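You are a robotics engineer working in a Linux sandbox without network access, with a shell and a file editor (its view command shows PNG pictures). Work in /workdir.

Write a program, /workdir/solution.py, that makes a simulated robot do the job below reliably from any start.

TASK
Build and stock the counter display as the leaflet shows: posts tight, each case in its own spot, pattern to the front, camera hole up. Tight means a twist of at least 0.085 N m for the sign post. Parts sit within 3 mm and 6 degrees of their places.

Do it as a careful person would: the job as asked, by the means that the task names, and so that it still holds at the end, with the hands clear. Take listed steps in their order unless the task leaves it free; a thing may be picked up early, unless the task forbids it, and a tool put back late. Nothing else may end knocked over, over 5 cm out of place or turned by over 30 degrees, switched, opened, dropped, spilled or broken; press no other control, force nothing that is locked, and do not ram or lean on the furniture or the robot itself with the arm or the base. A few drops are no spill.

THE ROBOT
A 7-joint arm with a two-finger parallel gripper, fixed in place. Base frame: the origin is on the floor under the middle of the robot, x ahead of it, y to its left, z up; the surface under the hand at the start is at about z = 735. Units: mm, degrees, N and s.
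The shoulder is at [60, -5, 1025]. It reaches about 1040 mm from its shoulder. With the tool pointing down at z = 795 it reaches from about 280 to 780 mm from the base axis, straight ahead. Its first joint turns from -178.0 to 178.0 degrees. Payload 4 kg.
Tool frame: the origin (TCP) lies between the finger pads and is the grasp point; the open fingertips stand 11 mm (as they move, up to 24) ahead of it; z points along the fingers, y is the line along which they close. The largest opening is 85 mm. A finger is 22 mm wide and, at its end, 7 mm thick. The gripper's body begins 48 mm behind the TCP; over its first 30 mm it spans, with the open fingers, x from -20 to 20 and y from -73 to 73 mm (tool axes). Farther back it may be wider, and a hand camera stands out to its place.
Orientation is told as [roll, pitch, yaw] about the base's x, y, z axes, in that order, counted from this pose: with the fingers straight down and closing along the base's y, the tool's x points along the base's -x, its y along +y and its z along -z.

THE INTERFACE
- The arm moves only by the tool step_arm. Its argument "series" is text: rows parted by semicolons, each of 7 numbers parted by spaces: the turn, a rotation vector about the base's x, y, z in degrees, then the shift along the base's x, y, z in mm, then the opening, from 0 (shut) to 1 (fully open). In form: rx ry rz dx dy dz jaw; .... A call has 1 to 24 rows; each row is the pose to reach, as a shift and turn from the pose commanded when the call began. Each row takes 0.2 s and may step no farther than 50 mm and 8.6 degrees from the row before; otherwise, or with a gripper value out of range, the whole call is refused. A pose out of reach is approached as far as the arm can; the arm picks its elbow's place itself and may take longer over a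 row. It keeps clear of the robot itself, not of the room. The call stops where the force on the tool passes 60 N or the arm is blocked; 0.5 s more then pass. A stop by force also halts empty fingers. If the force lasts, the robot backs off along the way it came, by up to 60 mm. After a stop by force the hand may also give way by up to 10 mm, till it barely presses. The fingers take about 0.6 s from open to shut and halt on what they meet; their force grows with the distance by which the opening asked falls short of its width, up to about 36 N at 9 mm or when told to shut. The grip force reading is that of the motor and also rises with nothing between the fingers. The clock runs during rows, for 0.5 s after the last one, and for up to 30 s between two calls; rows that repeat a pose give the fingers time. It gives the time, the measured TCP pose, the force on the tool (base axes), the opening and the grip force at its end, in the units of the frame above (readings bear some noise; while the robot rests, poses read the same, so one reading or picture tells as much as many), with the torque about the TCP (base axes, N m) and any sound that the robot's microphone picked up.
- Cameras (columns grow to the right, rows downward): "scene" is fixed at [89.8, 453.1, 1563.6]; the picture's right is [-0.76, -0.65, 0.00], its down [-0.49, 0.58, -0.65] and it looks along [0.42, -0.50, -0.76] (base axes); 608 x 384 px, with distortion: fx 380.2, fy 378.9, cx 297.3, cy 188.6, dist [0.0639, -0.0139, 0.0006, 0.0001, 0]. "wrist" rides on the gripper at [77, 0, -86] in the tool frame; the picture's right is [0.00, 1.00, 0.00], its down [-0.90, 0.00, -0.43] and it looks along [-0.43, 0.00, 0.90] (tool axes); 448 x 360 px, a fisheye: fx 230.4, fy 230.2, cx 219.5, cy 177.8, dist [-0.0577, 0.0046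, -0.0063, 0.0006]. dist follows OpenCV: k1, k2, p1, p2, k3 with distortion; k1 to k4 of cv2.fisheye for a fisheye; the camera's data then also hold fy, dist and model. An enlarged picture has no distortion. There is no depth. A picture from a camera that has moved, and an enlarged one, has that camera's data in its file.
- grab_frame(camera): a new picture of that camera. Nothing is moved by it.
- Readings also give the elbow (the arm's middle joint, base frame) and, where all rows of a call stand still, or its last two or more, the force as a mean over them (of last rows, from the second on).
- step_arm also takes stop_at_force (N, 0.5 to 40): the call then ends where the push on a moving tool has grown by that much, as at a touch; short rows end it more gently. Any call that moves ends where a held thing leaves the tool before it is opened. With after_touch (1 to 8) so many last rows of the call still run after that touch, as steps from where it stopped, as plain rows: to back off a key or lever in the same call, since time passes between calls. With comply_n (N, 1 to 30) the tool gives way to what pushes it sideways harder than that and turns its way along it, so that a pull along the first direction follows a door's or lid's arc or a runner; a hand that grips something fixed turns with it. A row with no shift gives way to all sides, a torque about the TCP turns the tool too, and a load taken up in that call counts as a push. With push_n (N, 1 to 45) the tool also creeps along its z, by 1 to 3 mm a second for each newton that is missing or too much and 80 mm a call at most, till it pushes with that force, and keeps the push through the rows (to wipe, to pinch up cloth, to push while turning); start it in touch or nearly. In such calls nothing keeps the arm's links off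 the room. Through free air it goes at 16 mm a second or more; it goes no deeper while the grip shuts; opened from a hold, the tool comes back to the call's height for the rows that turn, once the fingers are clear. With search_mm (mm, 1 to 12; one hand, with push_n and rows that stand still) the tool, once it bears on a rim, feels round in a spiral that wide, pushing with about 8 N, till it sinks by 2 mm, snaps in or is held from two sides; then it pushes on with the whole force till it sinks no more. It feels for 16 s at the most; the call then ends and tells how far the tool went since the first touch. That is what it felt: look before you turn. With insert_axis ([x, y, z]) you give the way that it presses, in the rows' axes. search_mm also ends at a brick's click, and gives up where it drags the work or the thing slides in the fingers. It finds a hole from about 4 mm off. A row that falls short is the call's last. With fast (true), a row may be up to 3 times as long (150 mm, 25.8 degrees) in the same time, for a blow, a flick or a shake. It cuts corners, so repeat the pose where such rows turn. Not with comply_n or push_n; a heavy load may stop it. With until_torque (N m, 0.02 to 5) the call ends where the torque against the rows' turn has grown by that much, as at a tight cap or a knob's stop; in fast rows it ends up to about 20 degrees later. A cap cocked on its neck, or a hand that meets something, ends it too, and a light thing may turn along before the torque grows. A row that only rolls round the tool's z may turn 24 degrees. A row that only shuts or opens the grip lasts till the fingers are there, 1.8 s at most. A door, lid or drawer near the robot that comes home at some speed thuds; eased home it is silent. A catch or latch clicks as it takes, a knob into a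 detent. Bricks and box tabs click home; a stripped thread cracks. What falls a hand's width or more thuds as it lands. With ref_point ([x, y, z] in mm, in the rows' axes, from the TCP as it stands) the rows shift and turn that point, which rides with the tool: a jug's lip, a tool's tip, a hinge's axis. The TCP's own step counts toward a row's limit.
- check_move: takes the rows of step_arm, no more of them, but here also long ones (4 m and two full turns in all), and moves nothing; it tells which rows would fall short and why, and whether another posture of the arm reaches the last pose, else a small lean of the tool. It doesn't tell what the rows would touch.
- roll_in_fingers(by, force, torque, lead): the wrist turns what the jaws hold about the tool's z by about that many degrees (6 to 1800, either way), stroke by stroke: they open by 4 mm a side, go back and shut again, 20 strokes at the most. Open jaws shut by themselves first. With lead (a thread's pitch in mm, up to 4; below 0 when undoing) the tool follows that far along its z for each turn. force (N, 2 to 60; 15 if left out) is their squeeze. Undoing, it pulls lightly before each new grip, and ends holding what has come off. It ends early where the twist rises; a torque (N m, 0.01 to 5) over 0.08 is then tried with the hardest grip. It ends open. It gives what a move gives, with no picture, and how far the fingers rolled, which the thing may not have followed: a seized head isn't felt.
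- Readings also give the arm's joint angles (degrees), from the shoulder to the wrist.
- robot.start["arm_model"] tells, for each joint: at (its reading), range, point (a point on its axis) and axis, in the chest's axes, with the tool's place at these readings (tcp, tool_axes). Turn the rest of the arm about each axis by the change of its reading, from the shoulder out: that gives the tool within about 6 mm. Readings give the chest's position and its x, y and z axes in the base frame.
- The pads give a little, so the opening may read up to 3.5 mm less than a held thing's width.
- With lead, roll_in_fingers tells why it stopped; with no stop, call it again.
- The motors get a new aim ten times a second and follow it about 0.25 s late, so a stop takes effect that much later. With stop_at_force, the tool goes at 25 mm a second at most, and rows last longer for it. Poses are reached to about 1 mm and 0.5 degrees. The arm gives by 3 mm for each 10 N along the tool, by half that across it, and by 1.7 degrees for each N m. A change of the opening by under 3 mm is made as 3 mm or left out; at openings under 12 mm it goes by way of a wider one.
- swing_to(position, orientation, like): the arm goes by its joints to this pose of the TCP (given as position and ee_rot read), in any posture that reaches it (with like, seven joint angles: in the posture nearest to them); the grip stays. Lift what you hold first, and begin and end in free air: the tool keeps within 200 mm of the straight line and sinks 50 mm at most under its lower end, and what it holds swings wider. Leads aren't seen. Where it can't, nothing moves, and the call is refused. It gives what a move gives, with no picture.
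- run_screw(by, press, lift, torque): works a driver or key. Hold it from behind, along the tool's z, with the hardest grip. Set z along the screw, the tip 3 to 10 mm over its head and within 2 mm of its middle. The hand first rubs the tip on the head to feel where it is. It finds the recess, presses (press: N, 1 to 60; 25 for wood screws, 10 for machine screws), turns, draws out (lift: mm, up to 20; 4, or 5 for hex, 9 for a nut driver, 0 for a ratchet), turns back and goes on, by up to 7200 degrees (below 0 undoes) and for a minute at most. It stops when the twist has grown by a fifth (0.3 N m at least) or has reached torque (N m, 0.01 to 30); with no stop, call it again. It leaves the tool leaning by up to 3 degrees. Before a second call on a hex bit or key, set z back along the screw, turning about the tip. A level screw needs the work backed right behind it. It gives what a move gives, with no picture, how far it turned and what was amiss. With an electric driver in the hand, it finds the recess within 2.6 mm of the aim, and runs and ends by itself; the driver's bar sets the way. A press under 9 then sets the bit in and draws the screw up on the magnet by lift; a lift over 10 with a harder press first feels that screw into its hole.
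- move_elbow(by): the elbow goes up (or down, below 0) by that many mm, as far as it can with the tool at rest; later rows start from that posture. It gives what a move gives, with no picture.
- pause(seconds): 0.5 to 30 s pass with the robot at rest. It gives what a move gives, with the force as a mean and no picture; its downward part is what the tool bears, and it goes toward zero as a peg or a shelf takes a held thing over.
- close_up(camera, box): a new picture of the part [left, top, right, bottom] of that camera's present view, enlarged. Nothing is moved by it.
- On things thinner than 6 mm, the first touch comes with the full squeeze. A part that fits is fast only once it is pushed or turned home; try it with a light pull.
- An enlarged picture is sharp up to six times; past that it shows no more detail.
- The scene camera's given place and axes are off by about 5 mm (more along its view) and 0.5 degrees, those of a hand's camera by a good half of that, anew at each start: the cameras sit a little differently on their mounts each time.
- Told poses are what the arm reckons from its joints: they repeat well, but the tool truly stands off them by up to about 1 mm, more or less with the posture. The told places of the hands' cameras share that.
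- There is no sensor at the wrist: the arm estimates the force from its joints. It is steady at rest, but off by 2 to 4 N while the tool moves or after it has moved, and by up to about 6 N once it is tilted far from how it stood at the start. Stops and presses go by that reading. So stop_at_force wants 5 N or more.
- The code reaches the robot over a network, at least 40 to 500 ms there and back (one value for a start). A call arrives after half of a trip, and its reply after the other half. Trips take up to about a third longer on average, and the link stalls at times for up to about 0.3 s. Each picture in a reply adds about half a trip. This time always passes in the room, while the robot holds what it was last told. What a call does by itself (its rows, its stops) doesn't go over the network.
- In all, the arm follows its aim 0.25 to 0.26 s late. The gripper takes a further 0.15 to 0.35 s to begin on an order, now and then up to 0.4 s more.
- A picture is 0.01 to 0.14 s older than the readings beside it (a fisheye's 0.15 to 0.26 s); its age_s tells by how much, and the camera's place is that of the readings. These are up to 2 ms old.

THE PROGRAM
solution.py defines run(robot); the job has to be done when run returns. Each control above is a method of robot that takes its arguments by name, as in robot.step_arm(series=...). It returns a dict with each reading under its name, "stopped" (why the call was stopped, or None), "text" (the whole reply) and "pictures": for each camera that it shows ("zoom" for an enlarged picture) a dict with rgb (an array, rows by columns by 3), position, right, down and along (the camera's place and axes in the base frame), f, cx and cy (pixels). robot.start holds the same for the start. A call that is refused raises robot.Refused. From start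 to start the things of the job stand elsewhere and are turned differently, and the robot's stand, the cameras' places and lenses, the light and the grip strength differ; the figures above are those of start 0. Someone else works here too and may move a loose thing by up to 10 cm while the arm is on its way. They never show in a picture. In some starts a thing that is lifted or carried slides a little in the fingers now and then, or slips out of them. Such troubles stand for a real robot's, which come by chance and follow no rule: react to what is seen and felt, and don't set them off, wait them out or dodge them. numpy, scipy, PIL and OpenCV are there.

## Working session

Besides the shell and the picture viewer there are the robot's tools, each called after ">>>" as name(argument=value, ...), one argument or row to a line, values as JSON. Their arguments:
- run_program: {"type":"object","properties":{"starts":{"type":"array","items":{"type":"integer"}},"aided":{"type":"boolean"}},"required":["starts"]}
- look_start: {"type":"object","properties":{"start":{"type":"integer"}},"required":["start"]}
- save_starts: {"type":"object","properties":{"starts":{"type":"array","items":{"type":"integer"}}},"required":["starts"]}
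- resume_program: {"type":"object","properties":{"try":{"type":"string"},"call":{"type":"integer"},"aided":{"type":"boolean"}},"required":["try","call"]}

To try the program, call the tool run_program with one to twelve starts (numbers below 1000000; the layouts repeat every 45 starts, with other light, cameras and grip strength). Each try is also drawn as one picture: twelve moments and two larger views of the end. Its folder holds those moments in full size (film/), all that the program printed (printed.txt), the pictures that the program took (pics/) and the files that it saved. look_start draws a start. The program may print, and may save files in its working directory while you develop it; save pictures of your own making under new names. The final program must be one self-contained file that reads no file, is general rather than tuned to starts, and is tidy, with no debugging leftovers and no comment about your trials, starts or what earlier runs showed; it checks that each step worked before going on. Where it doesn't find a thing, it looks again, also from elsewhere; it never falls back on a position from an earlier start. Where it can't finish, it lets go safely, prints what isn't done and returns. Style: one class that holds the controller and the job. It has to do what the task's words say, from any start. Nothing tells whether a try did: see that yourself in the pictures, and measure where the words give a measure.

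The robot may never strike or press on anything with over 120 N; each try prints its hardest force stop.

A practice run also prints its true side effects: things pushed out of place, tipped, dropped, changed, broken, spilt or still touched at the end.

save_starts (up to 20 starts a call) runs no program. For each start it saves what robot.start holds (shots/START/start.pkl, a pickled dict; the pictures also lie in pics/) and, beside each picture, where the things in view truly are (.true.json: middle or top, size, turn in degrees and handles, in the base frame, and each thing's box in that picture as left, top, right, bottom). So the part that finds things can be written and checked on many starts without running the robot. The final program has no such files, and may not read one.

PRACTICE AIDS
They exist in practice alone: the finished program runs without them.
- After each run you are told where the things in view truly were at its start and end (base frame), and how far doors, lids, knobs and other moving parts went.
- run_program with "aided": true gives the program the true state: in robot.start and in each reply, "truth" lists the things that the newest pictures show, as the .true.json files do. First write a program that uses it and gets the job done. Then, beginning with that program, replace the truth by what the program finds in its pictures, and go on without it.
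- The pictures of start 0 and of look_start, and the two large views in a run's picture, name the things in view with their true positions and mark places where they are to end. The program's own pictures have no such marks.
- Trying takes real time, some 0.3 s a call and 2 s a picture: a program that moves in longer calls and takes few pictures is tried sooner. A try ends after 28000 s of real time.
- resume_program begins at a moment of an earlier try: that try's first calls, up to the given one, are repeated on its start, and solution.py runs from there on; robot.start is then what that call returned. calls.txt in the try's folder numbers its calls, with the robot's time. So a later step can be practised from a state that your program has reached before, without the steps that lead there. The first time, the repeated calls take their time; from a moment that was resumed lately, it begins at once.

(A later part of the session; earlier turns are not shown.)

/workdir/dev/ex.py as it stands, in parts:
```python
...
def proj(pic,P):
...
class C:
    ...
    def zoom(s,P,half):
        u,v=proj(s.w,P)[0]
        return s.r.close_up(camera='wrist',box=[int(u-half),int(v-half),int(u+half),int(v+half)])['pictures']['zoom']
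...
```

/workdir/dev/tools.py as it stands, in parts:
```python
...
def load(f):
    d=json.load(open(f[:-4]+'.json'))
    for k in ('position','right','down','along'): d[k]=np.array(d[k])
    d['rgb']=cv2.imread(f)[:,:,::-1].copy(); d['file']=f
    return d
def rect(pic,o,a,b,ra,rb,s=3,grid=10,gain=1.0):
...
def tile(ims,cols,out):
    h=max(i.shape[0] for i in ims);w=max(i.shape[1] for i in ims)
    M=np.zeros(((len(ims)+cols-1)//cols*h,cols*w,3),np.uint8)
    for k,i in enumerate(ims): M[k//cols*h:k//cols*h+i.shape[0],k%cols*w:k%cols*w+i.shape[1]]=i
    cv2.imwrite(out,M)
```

View /workdir/tmp/a.png

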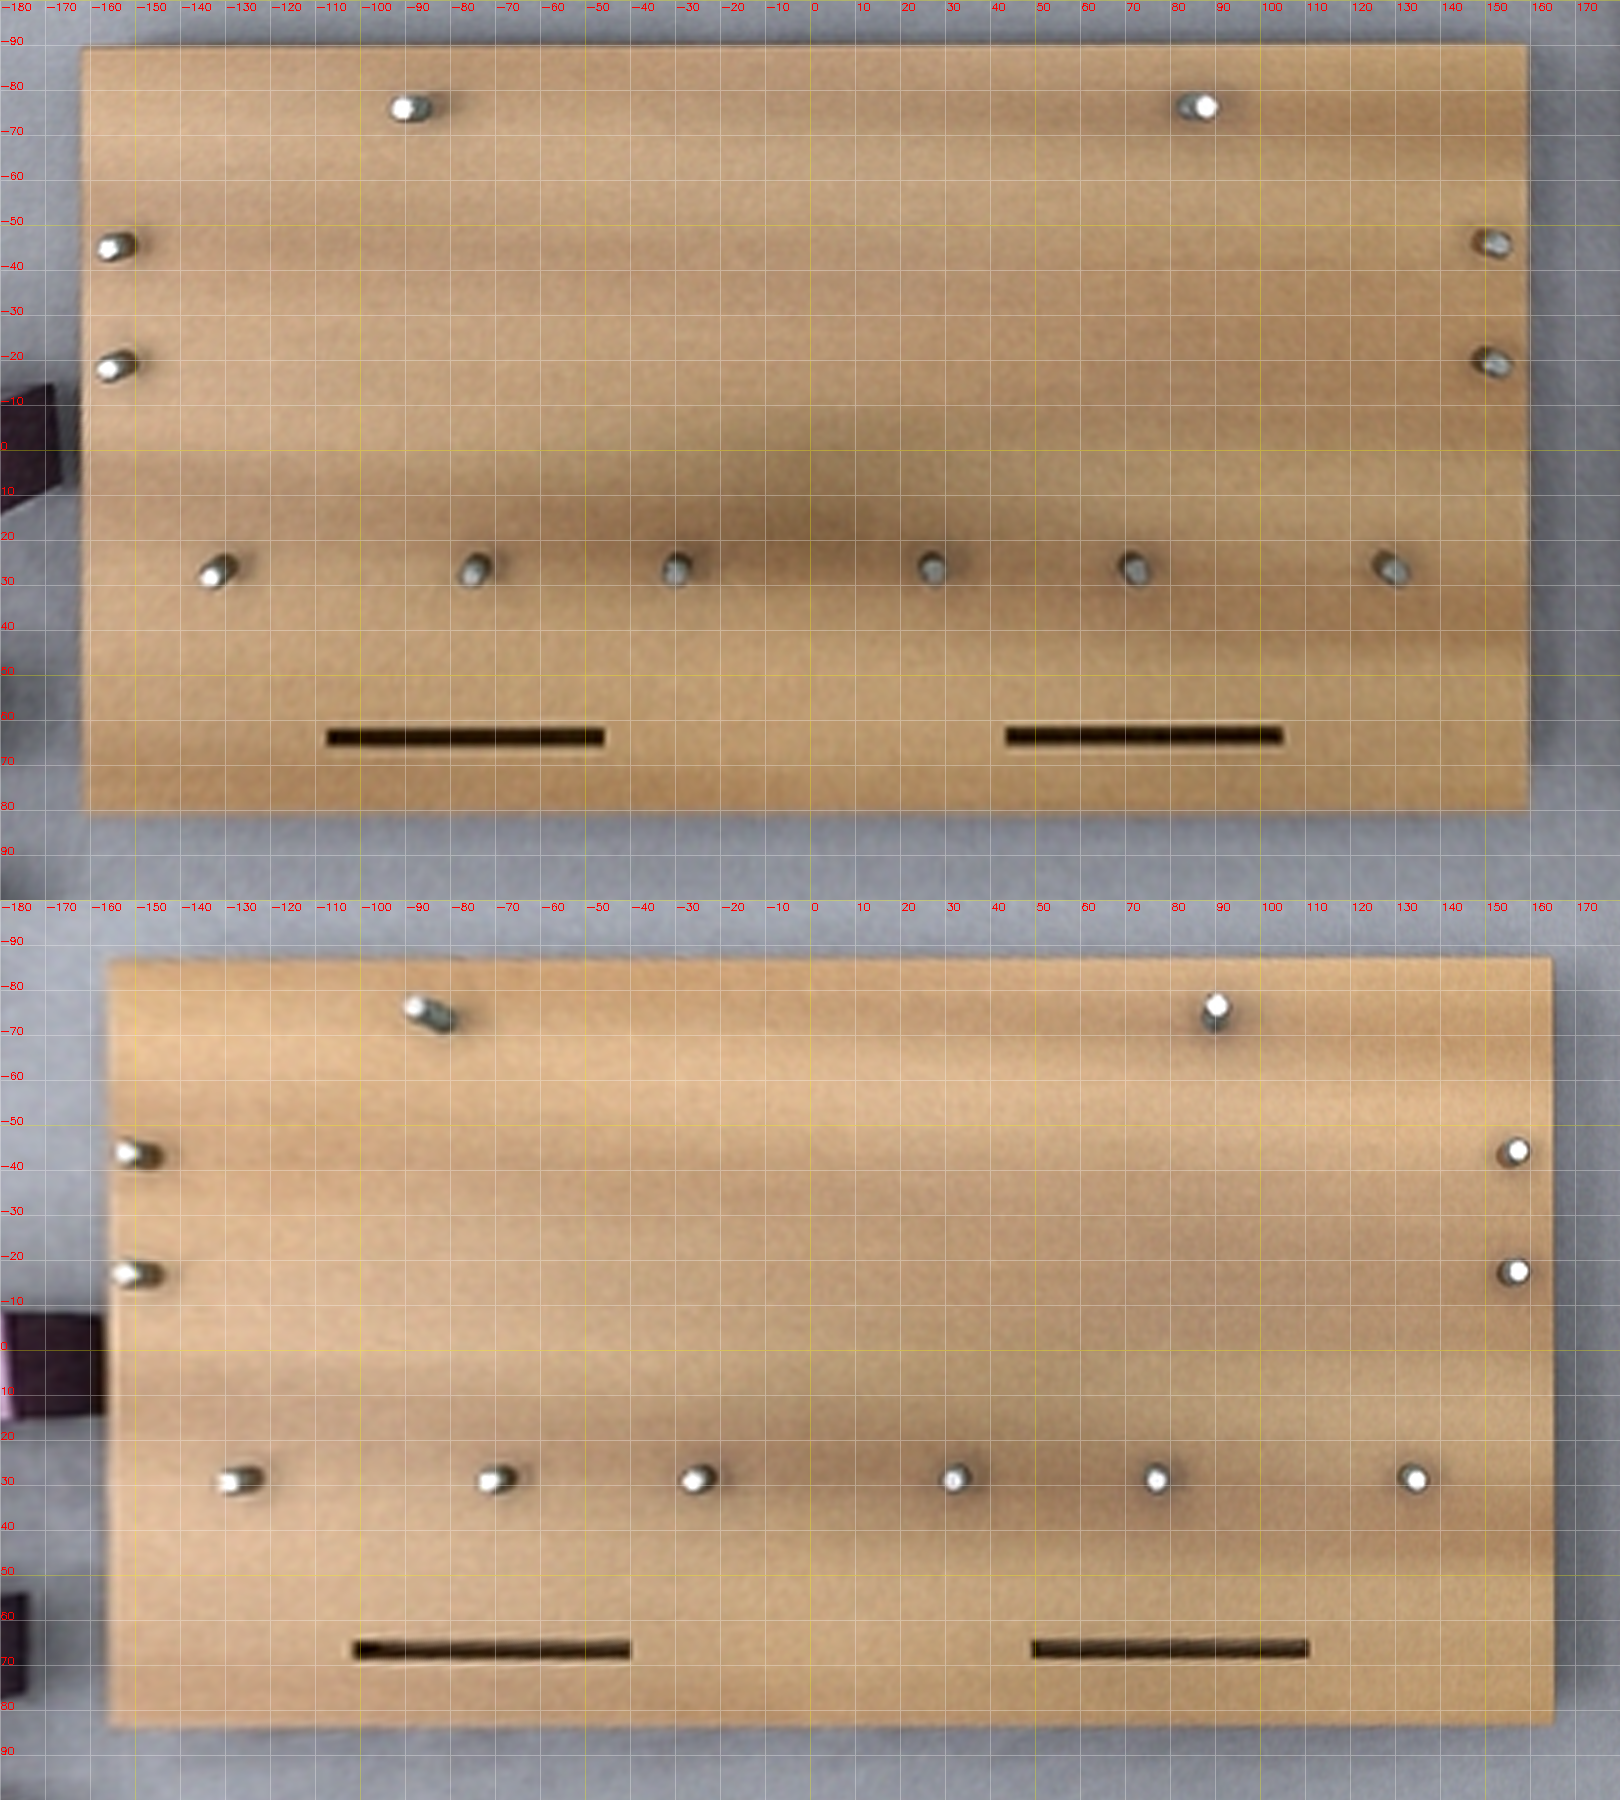

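```bash
cd /workdir/dev; cat > ef.py <<'E'
import numpy as np, cv2
from scipy.spatial.transform import Rotation as Rot
def pose(p=(0,0,0),rv=(0,0,0)):
    T=np.eye(4); T[:3,:3]=Rot.from_rotvec(rv,degrees=True).as_matrix(); T[:3,3]=p; return T
def app(T,P): return P@T[:3,:3].T+T[:3,3]
inv=np.linalg.inv
def mkview(d):
    T=np.eye(4); M=np.c_[d['right'],d['down'],d['along']]; u,_,vt=np.linalg.svd(M); T[:3,:3]=u@vt; T[:3,3]=d['position']
    v=dict(d); v['T']=T; v['img']=cv2.GaussianBlur(d['rgb'].astype(np.float32),(0,0),0.7); return v
def pix(v,C): return np.stack([v['cx']+v['f']*C[...,0]/C[...,2],v['cy']+v['f']*C[...,1]/C[...,2]],-1)
def line(a,b,step=4,m=1.0):
    a,b=np.array(a,float),np.array(b,float); L=np.linalg.norm(b-a); t=(b-a)/L
    s=np.linspace(m,L-m,max(2,int(L/step))) if L>2*m+.5 else np.array([L/2])
    return np.c_[a+s[:,None]*t,np.tile(t,(len(s),1))]
def loop(x,y,z,cx=0,cy=0,step=4,m=1.0):
    c=[(cx-x,cy-y,z),(cx+x,cy-y,z),(cx+x,cy+y,z),(cx-x,cy+y,z)]
    return np.vstack([line(c[i-1],c[i],step,m) for i in range(4)])
def circ(x,y,z,r,n=12):
    a=np.arange(n)*2*np.pi/n; return np.c_[x+r*np.cos(a),y+r*np.sin(a),np.full(n,z),-np.sin(a),np.cos(a),np.zeros(n)]
def match(v,uv,nrm,r,thr=3.0):
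    s=np.arange(-r-1.5,r+1.51,0.5); tan=np.c_[-nrm[:,1],nrm[:,0]]
    prof=0
    for o in (-1,0,1):
        g=(uv[:,None]+o*tan[:,None]+s[None,:,None]*nrm[:,None]).astype(np.float32)
        prof=prof+cv2.remap(v['img'],g[...,0],g[...,1],cv2.INTER_CUBIC,borderMode=cv2.BORDER_REPLICATE)/3
    g=np.linalg.norm(prof[:,4:]-prof[:,:-4],axis=2)/2; s=s[2:-2]
    pk=(g[:,1:-1]>=g[:,:-2])&(g[:,1:-1]>g[:,2:])&(g[:,1:-1]>thr)
    sc=pk*np.sqrt(g[:,1:-1])*np.exp(-0.5*(s[1:-1]/r)**2*2)
    k=sc.argmax(1)+1; i=np.arange(len(k)); a,b,c=g[i,k-1],g[i,k],g[i,k+1]
    d=s[k]+0.25*(a-c)/np.minimum(a-2*b+c,-1e-6)
    h,w=v['img'].shape[:2]
    ok=(sc.max(1)>0)&(uv[:,0]>r+2)&(uv[:,0]<w-r-3)&(uv[:,1]>r+2)&(uv[:,1]<h-r-3)
    return np.where(ok,d,0),ok,b
def align(views,f,x,sd,radii=(6,4,3,2,2,1.5),verbose=False):
    """f(x,i)-> camera-frame samples Nx6"""
    x=np.array(x,float); x0=x.copy(); sd=np.array(sd,float)
    for r in radii:
        obs=[]
        for i,v in enumerate(views):
            S=f(x,i); uv=pix(v,S[:,:3]); t=pix(v,S[:,:3]+0.05*S[:,3:])-uv; t/=np.linalg.norm(t,axis=1)[:,None]+1e-12
            n=np.c_[t[:,1],-t[:,0]]; d,ok,g=match(v,uv,n,r); obs.append((uv+d[:,None]*n,n,ok,g))
        def res(x): return np.concatenate([((pix(v,f(x,i)[:,:3])-o[0])*o[1]).sum(1)[o[2]] for i,(v,o) in enumerate(zip(views,obs))])
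        e=res(x); J=np.stack([(res(x+0.01*np.eye(len(x))[k])-e)/0.01 for k in range(len(x))],1); dx=np.zeros(len(x))
        for it in range(5):
            ee=e+J@dx; w=1/(1+(ee/(r/4))**2)**(1 if it<2 else 2)
            H=J.T@(J*w[:,None])+np.diag(1/sd**2); dx=-np.linalg.solve(H,J.T@(w*e)+(x-x0)/sd**2)
        x=x+dx
    e=res(x)
    if verbose: print('n',len(e),'of',sum(len(o[2]) for o in obs),'med',np.median(np.abs(e)).round(3),'inl',(np.abs(e)<0.7).mean().round(2))
    return x,np.sqrt(np.diag(np.linalg.inv(H)))
def tr(T,S): return np.c_[app(T,S[:,:3]),S[:,3:]@T[:3,:3].T]
def draw(v,S,s=2):
    im=cv2.resize(v['rgb'][:,:,::-1],None,fx=s,fy=s,interpolation=cv2.INTER_CUBIC)
    for u in pix(v,S[:,:3]):
        if np.abs(u).max()<5000: cv2.circle(im,tuple(int(round(((a+.5)*s-.5)*16)) for a in u),12,(0,255,0),-1,cv2.LINE_AA,4)
    return im
E
cat > m1.py <<'E'
from tools import *
from ef import *
import pickle
np.set_printoptions(precision=3,suppress=True,linewidth=150)
L=[mkview(d) for d in pickle.load(open('../runs/007_start0/log.pkl','rb'))]
V=[L[i] for i in (0,1,2,3,4,5,6,11)]
S=np.vstack([loop(160,85,0,step=6),loop(30.5,1.9,0,75,-68),loop(30.5,1.9,0,-75,-68)])
P0=pose([475,-95,757],[0,0,-90])
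def f(x,i,V=V): return tr(inv(V[i]['T']@pose(x[:3],x[3:6]))@P0@pose(x[6:9],x[9:12]),S)
x,sd=align(V,f,np.zeros(12),[5,5,5,1,1,1,5,5,5,.3,.3,2],radii=(12,10,8,6,4,3,2,2,1.5),verbose=True); print(x,sd)
V7=V[:7]
x7,sd=align(V7,f,x,[5,5,5,1,1,1,5,5,5,.3,.3,2],verbose=True); print(x7,sd)
HE=pose(x[:3],x[3:6]); PL=P0@pose(x[6:9],x[9:12])
for i in range(8):
    g=lambda y,k: tr(inv(V[i]['T']@HE)@PL@pose(y[:3],y[3:]),S)
    print(i,align([V[i]],g,np.zeros(6),[3,3,3,1,1,1],radii=(3,2,2,1.5),verbose=True)[0],align([V[i]],g,np.zeros(6),[3,3,3,1e-4,1e-4,1],radii=(3,2,2,1.5))[0])
pickle.dump((HE,PL),open('he0.pkl','wb'))
# dims
for (px,py,pz,r) in [(28,-30,7,2),(73,-30,7,2),(129,-30,7,2),(151,15,7,2),(151,41,7,2),(85,72,14,2.3)]:
  for sg in (1,-1):
    g=lambda y,i: tr(inv(V[i]['T']@HE)@PL,circ(y[0],y[1],y[2],y[3]))
    print(align(V,g,[px*sg,py,pz,r],[2,2,2,1],radii=(2,2,1.5,1.5,1))[0])
for sg in (1,-1):
    g=lambda y,i: tr(inv(V[i]['T']@HE)@PL,np.vstack([line((y[0]-y[2],y[1]+s*y[3],0),(y[0]+y[2],y[1]+s*y[3],0),step=4.4,m=2) for s in (1,-1)]+[line((y[0]+s*y[2],y[1]-1,0),(y[0]+s*y[2],y[1]+1,0)) for s in (1,-1)]))
    print(align(V,g,[75*sg,-68,30.5,1.9],[2,2,2,1],radii=(2,2,1.5,1.5,1))[0])
E
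python3 m1.py
```

```text
n 1826 of 1840 med 0.113 inl 0.99
[ 2.043  3.841  2.539 -0.024 -0.143  0.137  0.073  0.218  0.376  0.022 -0.016 -0.058] [0.309 0.39  0.242 0.058 0.056 0.115 0.086 0.047 0.279 0.091 0.06  0.115]
n 1610 of 1610 med 0.116 inl 0.99
[ 1.993  3.616  3.038 -0.021 -0.11   0.033  0.073  0.215 -0.175  0.03  -0.013  0.048] [1.124 1.526 3.122 0.059 0.369 0.764 0.088 0.047 3.458 0.093 0.061 0.846]
n 230 of 230 med 0.072 inl 1.0
0 [ 0.046 -0.093  0.111  0.079 -0.015  0.023] [ 0.081 -0.076  0.064  0.    -0.     0.018]
n 230 of 230 med 0.077 inl 1.0
1 [ 0.067  0.012 -0.031  0.034  0.089 -0.019] [-0.028  0.019  0.002  0.     0.    -0.019]
n 230 of 230 med 0.073 inl 1.0
2 [ 0.095 -0.028 -0.264  0.047  0.021 -0.01 ] [ 0.061 -0.014 -0.237  0.     0.    -0.012]
n 230 of 230 med 0.059 inl 0.99
3 [ 0.137  0.097 -0.075  0.138  0.06  -0.002] [ 0.091  0.142 -0.127  0.     0.     0.003]
n 230 of 230 med 0.046 inl 1.0
4 [ 0.096 -0.125 -0.146 -0.073 -0.046  0.031] [ 0.153 -0.145 -0.103 -0.    -0.     0.024]
n 230 of 230 med 0.087 inl 1.0
5 [-0.136  0.026  0.086 -0.133 -0.038 -0.026] [-0.093 -0.019  0.059 -0.    -0.    -0.023]
n 230 of 230 med 0.081 inl 0.99
6 [-0.232  0.062 -0.05   0.028 -0.098 -0.003] [-0.124  0.084 -0.003  0.    -0.    -0.009]
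n 216 of 230 med 0.096 inl 0.99
7 [ 0.094  0.021  0.019 -0.071  0.055  0.047] [ 0.029 -0.004  0.008 -0.     0.     0.043]
[ 28.179 -29.883   6.116   1.675]
[-28.005 -29.832   6.028   1.625]
[ 72.302 -29.875   6.041   1.702]
[-72.25  -29.864   6.243   1.681]
[128.506 -30.012   6.      1.696]
[-128.46   -29.926    6.703    1.653]
[150.616  15.205   6.134   1.703]
[-150.496   15.222    6.55     1.61 ]
[150.538  41.272   6.585   1.662]
[-150.382   41.277    6.797    1.639]
[85.215 71.248 12.77   1.821]
[-84.754  71.277  12.883   1.865]
[ 75.092 -68.011  30.736   2.014]
[-75.151 -68.016  30.716   2.055]
```

```bash
cd /workdir/dev; cat > m2.py <<'E'
from tools import *
from ef import *
import pickle
np.set_printoptions(precision=2,suppress=True,linewidth=150)
HE,PL=pickle.load(open('he0.pkl','rb'))
def cal(d):
    v=mkview(d); v['T']=v['T']@HE; v['position']=v['T'][:3,3]; v['right'],v['down'],v['along']=v['T'][:3,:3].T; return v
L=[cal(d) for d in pickle.load(open('../runs/007_start0/log.pkl','rb'))]
Z={int(f[-12:-9]):cal(load(f)) for f in sorted(glob.glob('../runs/005_start0/pics/*zoom.png'))}
E
cat > m3.py <<'E'
from m2 import *
ims=[]
for i,d in enumerate(L[16:20]):
    im=d['rgb'][:,:,::-1].copy(); cv2.putText(im,'%d %s'%(i+16,d['tag']),(4,14),0,0.5,(0,0,255),1); ims.append(im)
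tile(ims,4,'../tmp/b.png')
ims=[rect(Z[4],[475,-95,763],[0,-1,0],[-1,0,0],(-140,-60),(10,80),s=10,grid=5),
rect(Z[5],[475,-95,763],[0,-1,0],[-1,0,0],(-160,-80),(-80,-10),s=10,grid=5),
rect(Z[18],[320,-95,751],[0,-1,0],[-1,0,0],(-170,-90),(-35,35),s=10,grid=5),
rect(L[21],[355,145,767],[0,-1,0],[-1,0,0],(-55,25),(-35,35),s=10,grid=5),
]
tile(ims,2,'../tmp/a.png')
E
python3 m3.py
```

```text
(no output)
```

View /workdir/tmp/a.png

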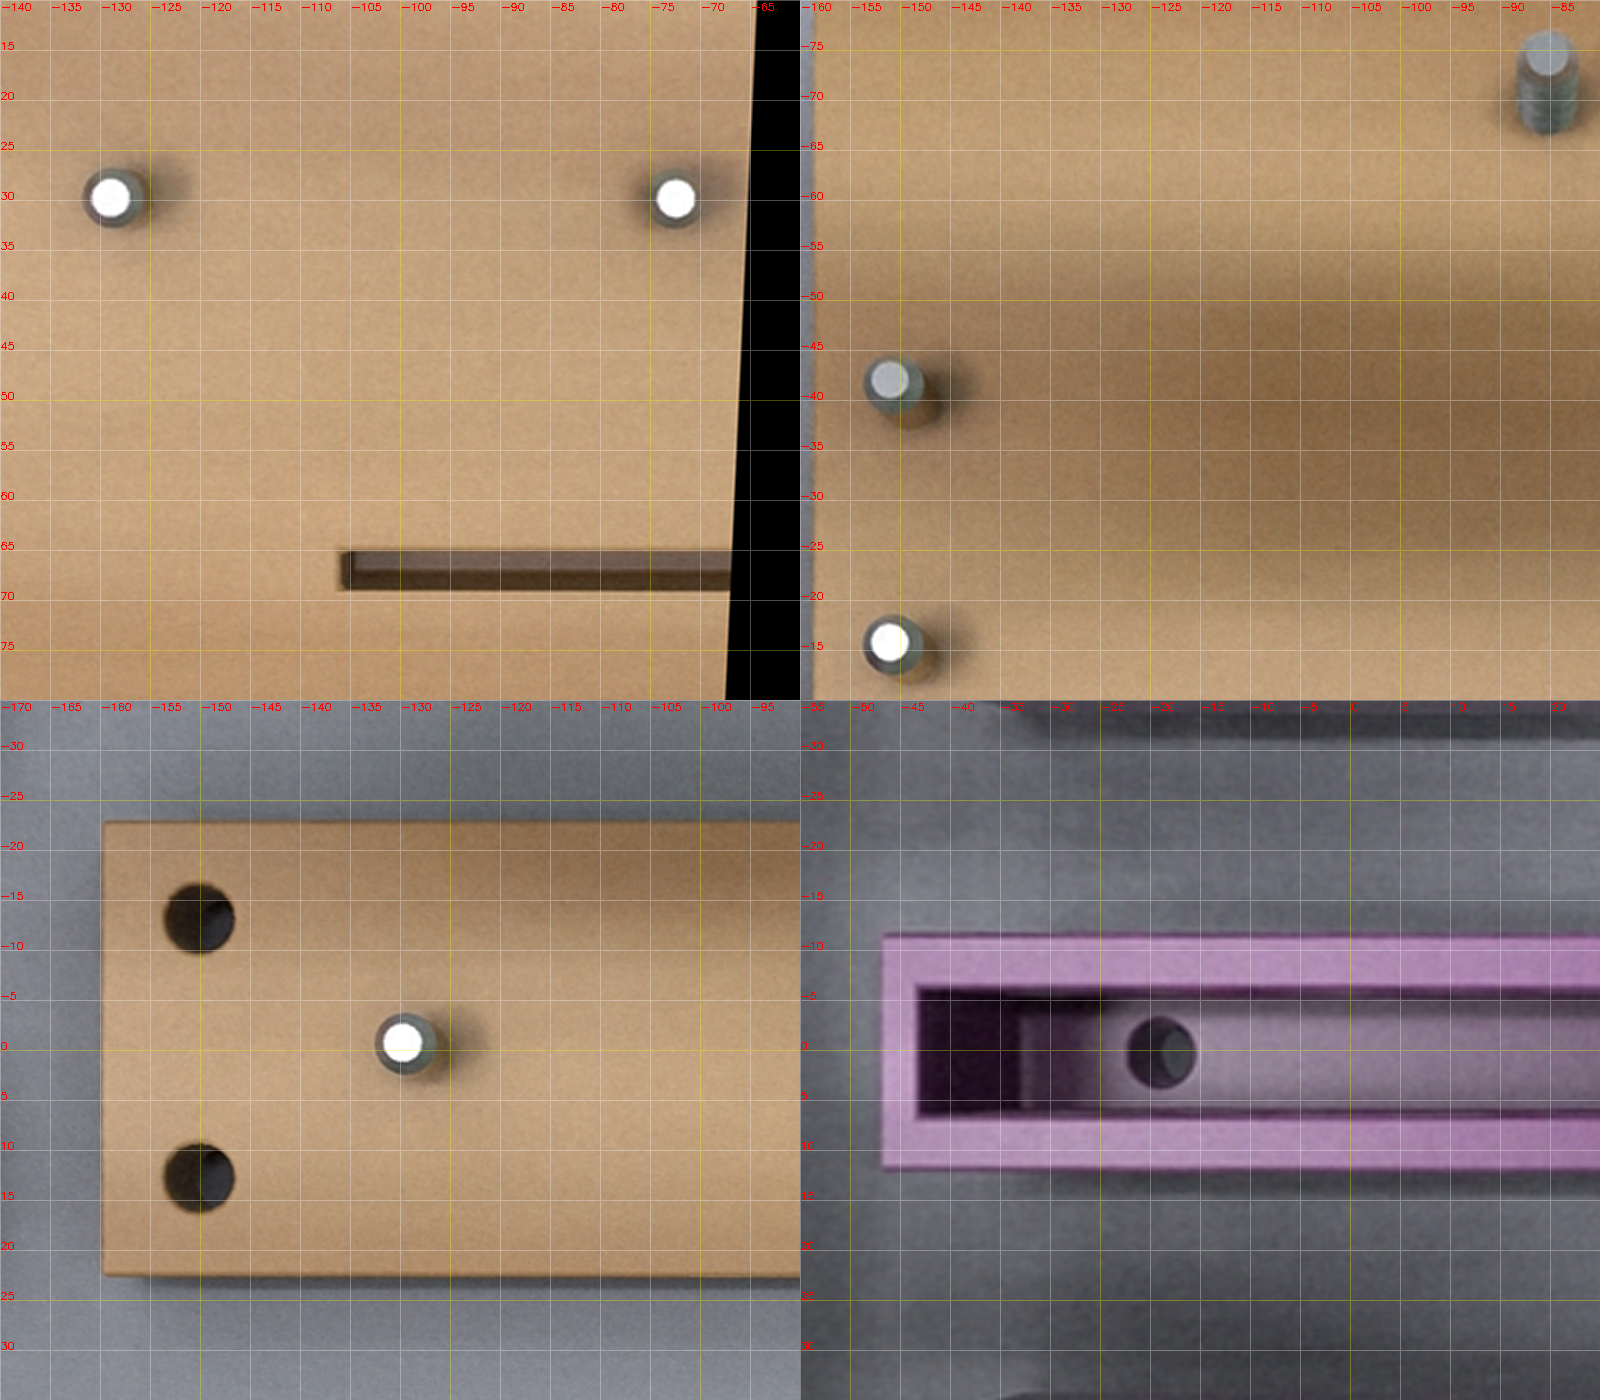

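View /workdir/tmp/b.png

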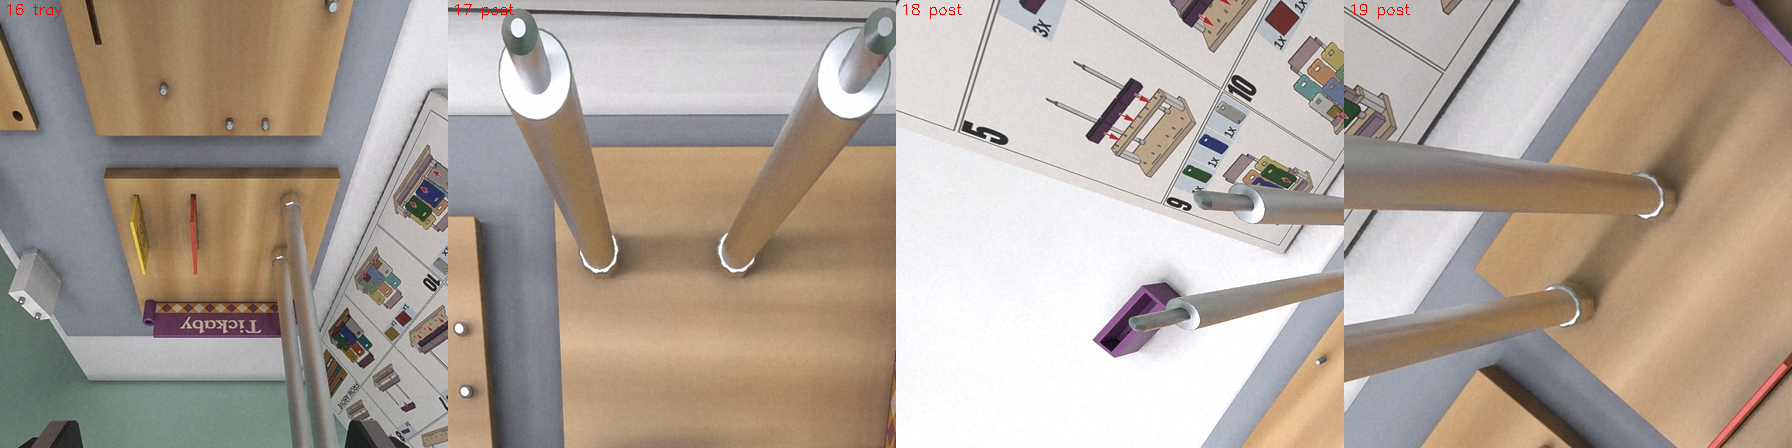

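```bash
cd /workdir/dev; cat > m3.py <<'E'
from m2 import *
def tri(obs):
    A=np.zeros((3,3));b=np.zeros(3);rs=[]
    for v,(u,w) in obs:
        d=v['T'][:3,:3]@np.array([(u-v['cx'])/v['f'],(w-v['cy'])/v['f'],1]);d/=np.linalg.norm(d);M=np.eye(3)-np.outer(d,d);A+=M;b+=M@v['T'][:3,3];rs.append((M,v['T'][:3,3]))
    x=np.linalg.solve(A,b);return x,np.array([np.linalg.norm(M@(x-c)) for M,c in rs])
print('tipA',tri([(L[12],(232,212)),(L[17],(70,27)),(L[18],(234,326))]))
print('tipB',tri([(L[12],(173,249)),(L[17],(437,26)),(L[18],(299,198))]))
print('shoulderA',tri([(L[12],(215,111)),(L[17],(87,74)),(L[18],(291,315))]))
print('shoulderB',tri([(L[12],(164,166)),(L[17],(406,73)),(L[18],(348,203))]))
def onz(v,u,w,z):
    d=v['T'][:3,:3]@np.array([(u-v['cx'])/v['f'],(w-v['cy'])/v['f'],1]);c=v['T'][:3,3];return c+d*(z-c[2])/d[2]
print('tray',onz(L[16],104,178,757),onz(L[16],339,178,757),onz(L[17],107,146,757),onz(Z[33],70,81,757))
print('leaf',onz(L[16],432,89,735),onz(L[0],390,66,735),onz(L[0],410,0,735),onz(L[18],387,253,735))
ims=[rect(L[14],[485,-450,757],[-1,0,0],[0,0,-1],(-100,100),(-70,20),s=6),
rect(L[15],[485,-450,757],[-1,0,0],[0,0,-1],(-100,100),(-70,20),s=6),
rect(Z[33],[485,-450,787],[1,0,0],[0,-1,0],(-100,-40),(-20,20),s=12,grid=5),
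rect(L[12],[545,-320,757],[1,0,0],[0,0,-1],(-30,30),(-300,-230),s=8,grid=5),
rect(L[13],[545,-320,757],[1,0,0],[0,0,-1],(-30,30),(-50,20),s=8,grid=5),
]
tile([ims[1],np.hstack([ims[2],ims[3][:480]]),np.hstack(ims[3:])],1,'../tmp/a.png')
E
python3 m3.py
```

```text
tipA (array([ 545.85, -310.44, 1013.49]), array([0.47, 0.68, 0.61]))
tipB (array([ 545.85, -370.74, 1013.49]), array([0.27, 0.43, 0.31]))
shoulderA (array([ 545.52, -310.56,  990.02]), array([0.36, 0.59, 0.86]))
shoulderB (array([ 546.04, -370.53,  990.47]), array([0.42, 0.71, 0.64]))
tray [ 387.27 -289.3   757.  ] [ 584.14 -289.73  757.  ] [ 585.46 -292.31  757.  ] [ 385.15 -488.31  757.  ]
leaf [ 640.39 -235.05  735.  ] [ 636.69 -235.69  735.  ] [ 677.01 -241.31  735.  ] [ 638.62 -234.33  735.  ]
```

View /workdir/tmp/a.png

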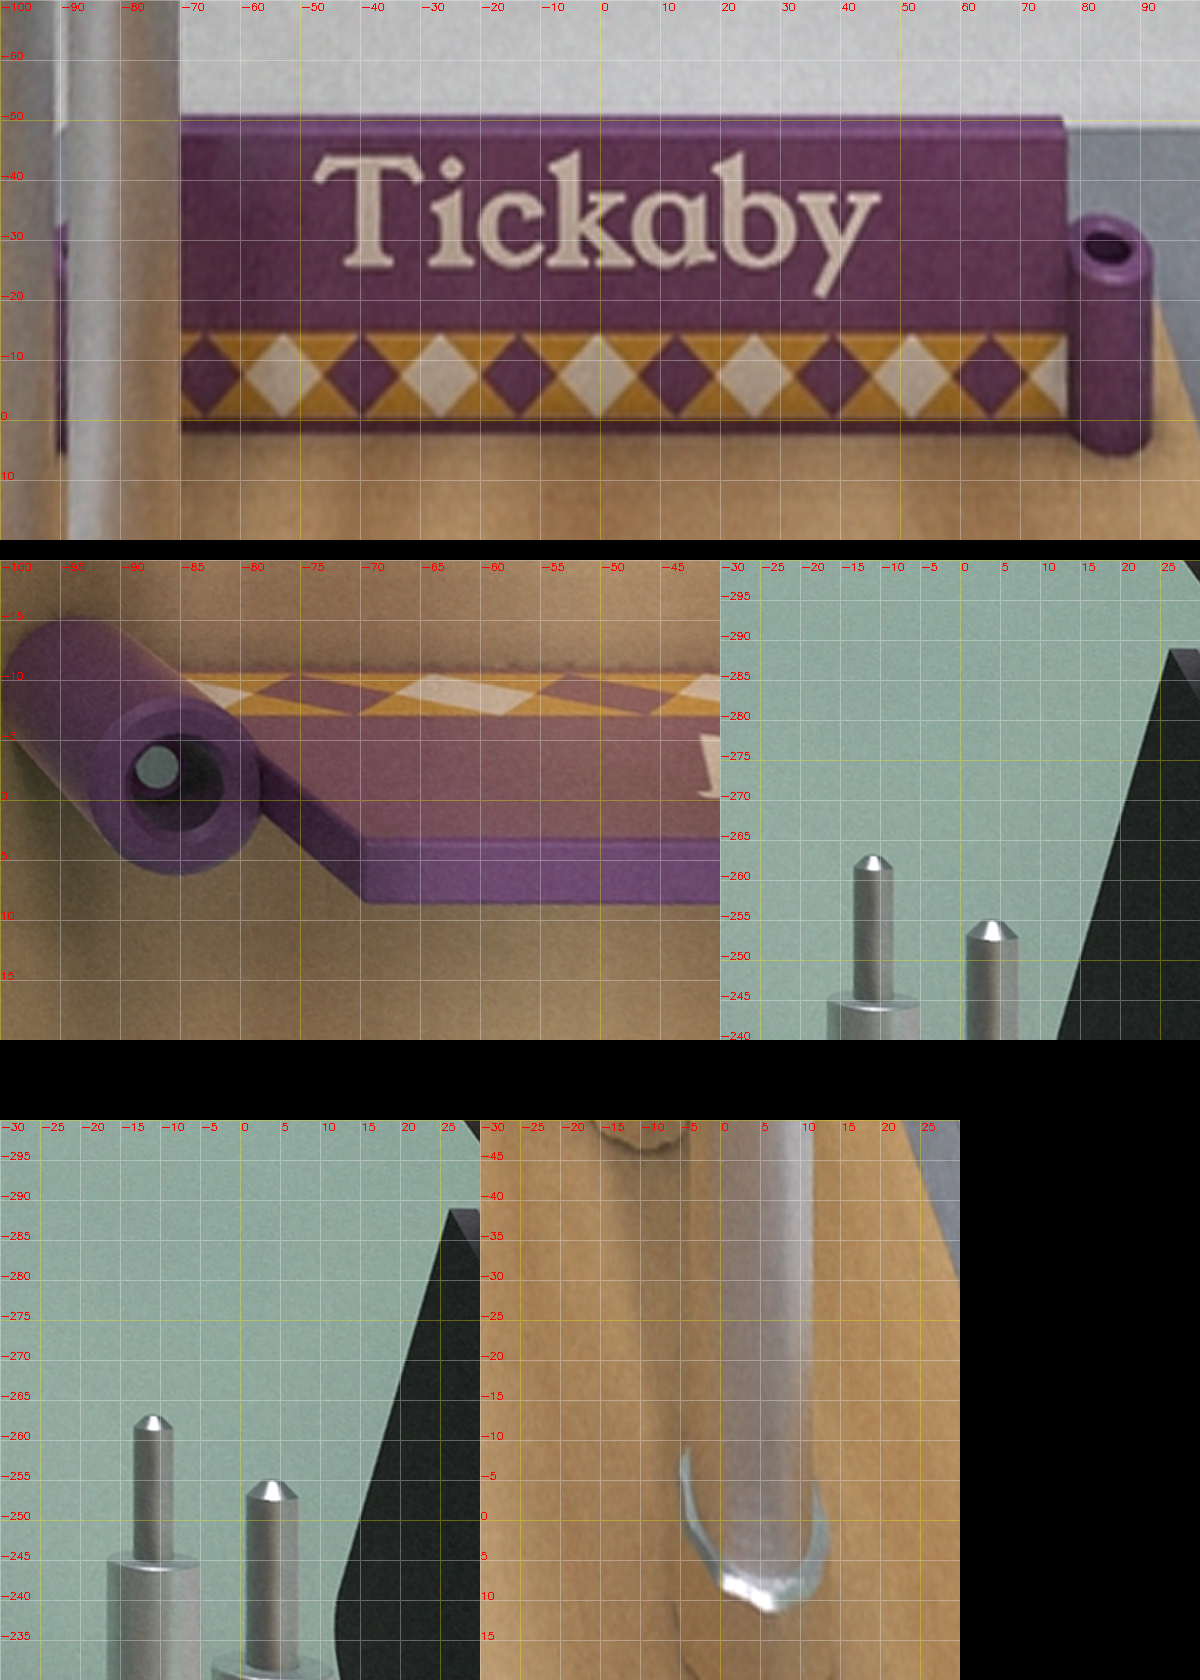

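```bash
cd /workdir/dev; cat > m4.py <<'E'
from tools import *
import pickle
np.set_printoptions(precision=2,suppress=True,linewidth=190)
ims=[];rows={}
for s in range(20):
    st=pickle.load(open(f'../shots/{s}/start.pkl','rb'))
    T=json.load(open(f'../shots/{s}/pics/000_scene.true.json'))['things']+json.load(open(f'../shots/{s}/pics/000_wrist.true.json'))['things']
    sg=[t for t in T if 'sign' in t['name']][0]; a=np.radians(sg['yaw']); u=np.array([np.cos(a),np.sin(a),0]); v=np.array([-u[1],u[0],0]); o=np.array(sg['centre'])-10*u+355*v; o[2]=0
    w=st['pictures']['wrist']; sc=st['pictures']['scene']
    ims.append(rect(sc,o+163*u+[0,0,735],-v,-(u*0.42+np.array([0,0,0.907])),(100,560),(-320,20),s=1,grid=0))
    def col(P):
        uv=proj(w,P)[0].round().astype(int)
        if not(3<uv[0]<444 and 3<uv[1]<200): return None
        c=w['rgb'][uv[1],uv[0]].astype(float)+1; return np.array([np.log(c[0]/c[1]),np.log(c[2]/c[1]),c.mean()])
    pts={'mat':o-110*u+[0,0,741],'table':o+180*u+100*v+[0,0,735],'wood':o+[0,0,757]}
    for t in T:
        if 'plinth' in t['name'] or 'shelf' in t['name']: continue
        P=np.array([*t['centre'][:2],t['foot_top_z'][1]-(7 if 'riser' in t['name'] else 0)])
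        if 'holder' in t['name']: b=np.radians(t['yaw']); P=P+9*np.array([-np.sin(b),np.cos(b),0])
        if 'case' in t['name'] and 'holder' not in t['name']: P=P-2*u-10*v
        pts[t['name']]=P
    ref=col(pts['mat'])
    for k,P in pts.items():
        c=col(P)
        if c is not None and ref is not None: rows.setdefault(k,[]).append(c if k=='mat' else np.r_[c[:2]-ref[:2],c[2]/ref[2]])
for k,r in rows.items(): print(k); print(np.array(r).T)
tile(ims,4,'../tmp/a.png')
E
python3 m4.py
```

```text
mat
[[ -0.02  -0.01  -0.03  -0.06   0.01  -0.01   0.01   0.01  -0.01   0.05   0.03   0.16   0.03   0.04   0.02   0.01]
 [  0.06   0.06   0.03   0.08   0.01   0.06  -0.03   0.     0.01   0.     0.01  -0.23   0.03  -0.02   0.02   0.03]
 [172.33 167.67 150.33 165.33 165.   133.33 123.   156.67 135.33 139.33 155.   158.   170.33 126.67 139.   159.  ]]
wood
[[ 0.24  0.23  0.23  0.24  0.23  0.21  0.21  0.2   0.2   0.22  0.22  0.03  0.23  0.22  0.24  0.19]
 [-0.41 -0.38 -0.33 -0.34 -0.35 -0.3  -0.29 -0.31 -0.29 -0.33 -0.35 -0.07 -0.35 -0.42 -0.39 -0.29]
 [ 0.96  1.03  1.1   1.05  1.1   1.17  1.19  1.12  1.2   1.17  1.07  1.03  1.03  1.1   1.08  1.2 ]]
red offer card
[[ 0.36  0.38  0.53  0.36  0.58  0.39  0.24  0.39  0.36]
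 [-0.4  -0.4  -0.34 -0.33 -0.24 -0.33 -0.39 -0.09 -0.3 ]
 [ 0.93  0.92  0.79  0.97  0.67  1.03  1.08  0.82  1.04]]
teal wave phone case
[[-0.26 -0.83  0.03 -0.18 -0.84 -0.55 -0.69 -0.03 -0.96 -0.03 -0.35 -0.1  -0.7 ]
 [-0.3   0.01 -0.03 -0.03  0.02 -0.03  0.01  0.68  0.24 -0.03 -0.18 -0.22 -0.72]
 [ 0.61  1.04  0.01  1.28  0.98  0.96  0.73  0.01  1.03  0.01  0.85  1.05  0.01]]
orange dotted phone case
[[ 0.72  0.51  2.19 -0.43  0.33  0.7   0.18]
 [-1.09 -0.54  0.03  0.27 -0.42 -1.28 -0.19]
 [ 0.6   0.86  0.03  0.02  0.86  0.98  1.4 ]]
yellow star phone case
[[ 0.17  0.11  0.03  0.11  0.11  0.01  0.17  0.7   0.13 -0.08 -0.03  0.14  0.06 -0.7 ]
 [-0.6  -1.08 -0.03 -0.35 -1.13 -0.06 -0.88 -0.01 -1.16 -0.74 -0.03 -0.67 -0.2  -0.03]
 [ 0.52  1.13  0.01  1.36  1.13  0.01  1.22  0.01  1.    1.23  0.01  0.87  0.65  0.01]]
white heart phone case
[[ 0.07  0.02  0.03  0.06  0.02  0.03 -0.03 -0.16 -0.03  0.02 -0.01]
 [-0.08 -0.04 -0.03 -0.07 -0.02 -0.02 -0.01  0.23 -0.03 -0.02 -0.03]
 [ 0.83  1.51  0.01  1.54  1.46  1.63  0.01  1.62  0.01  1.84  1.66]]
table
[[ 0.02  0.04  0.02  0.02  0.03  0.01  0.37 -0.16 -0.01  0.  ]
 [-0.03 -0.08 -0.04 -0.03 -0.04 -0.03  0.24  0.21 -0.04 -0.04]
 [ 1.54  1.54  1.57  1.5   1.4   1.61  0.45  1.6   1.48  1.58]]
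white riser
[[ 0.02  0.02  0.01  0.01  0.02  0.02  0.02 -0.14  0.01  0.02]
 [-0.05 -0.04 -0.08 -0.06 -0.06 -0.06 -0.05  0.17 -0.05 -0.05]
 [ 1.49  1.51  1.31  1.42  1.33  1.3   1.39  1.38  1.32  1.34]]
yellow price card
[[ 0.19  0.23  0.17  0.19  0.17  0.18  0.21  0.01  0.26  0.21]
 [-0.61 -0.63 -0.68 -0.58 -0.52 -0.67 -0.4  -0.41 -0.54 -0.64]
 [ 0.87  0.99  0.95  0.85  0.94  0.95  1.11  1.01  0.71  0.81]]
purple case holder
[[0.61 0.4  0.2  0.42 0.65 0.34 0.46 0.18 0.06 0.69]
 [0.5  0.33 0.16 0.33 0.57 0.25 0.37 0.51 0.   0.6 ]
 [0.37 0.8  0.96 0.45 0.33 0.72 0.51 0.8  1.32 0.34]]
header sign
[[ 0.37  0.37 -0.11]
 [ 0.17  0.18  0.25]
 [ 0.73  0.51  0.93]]
```

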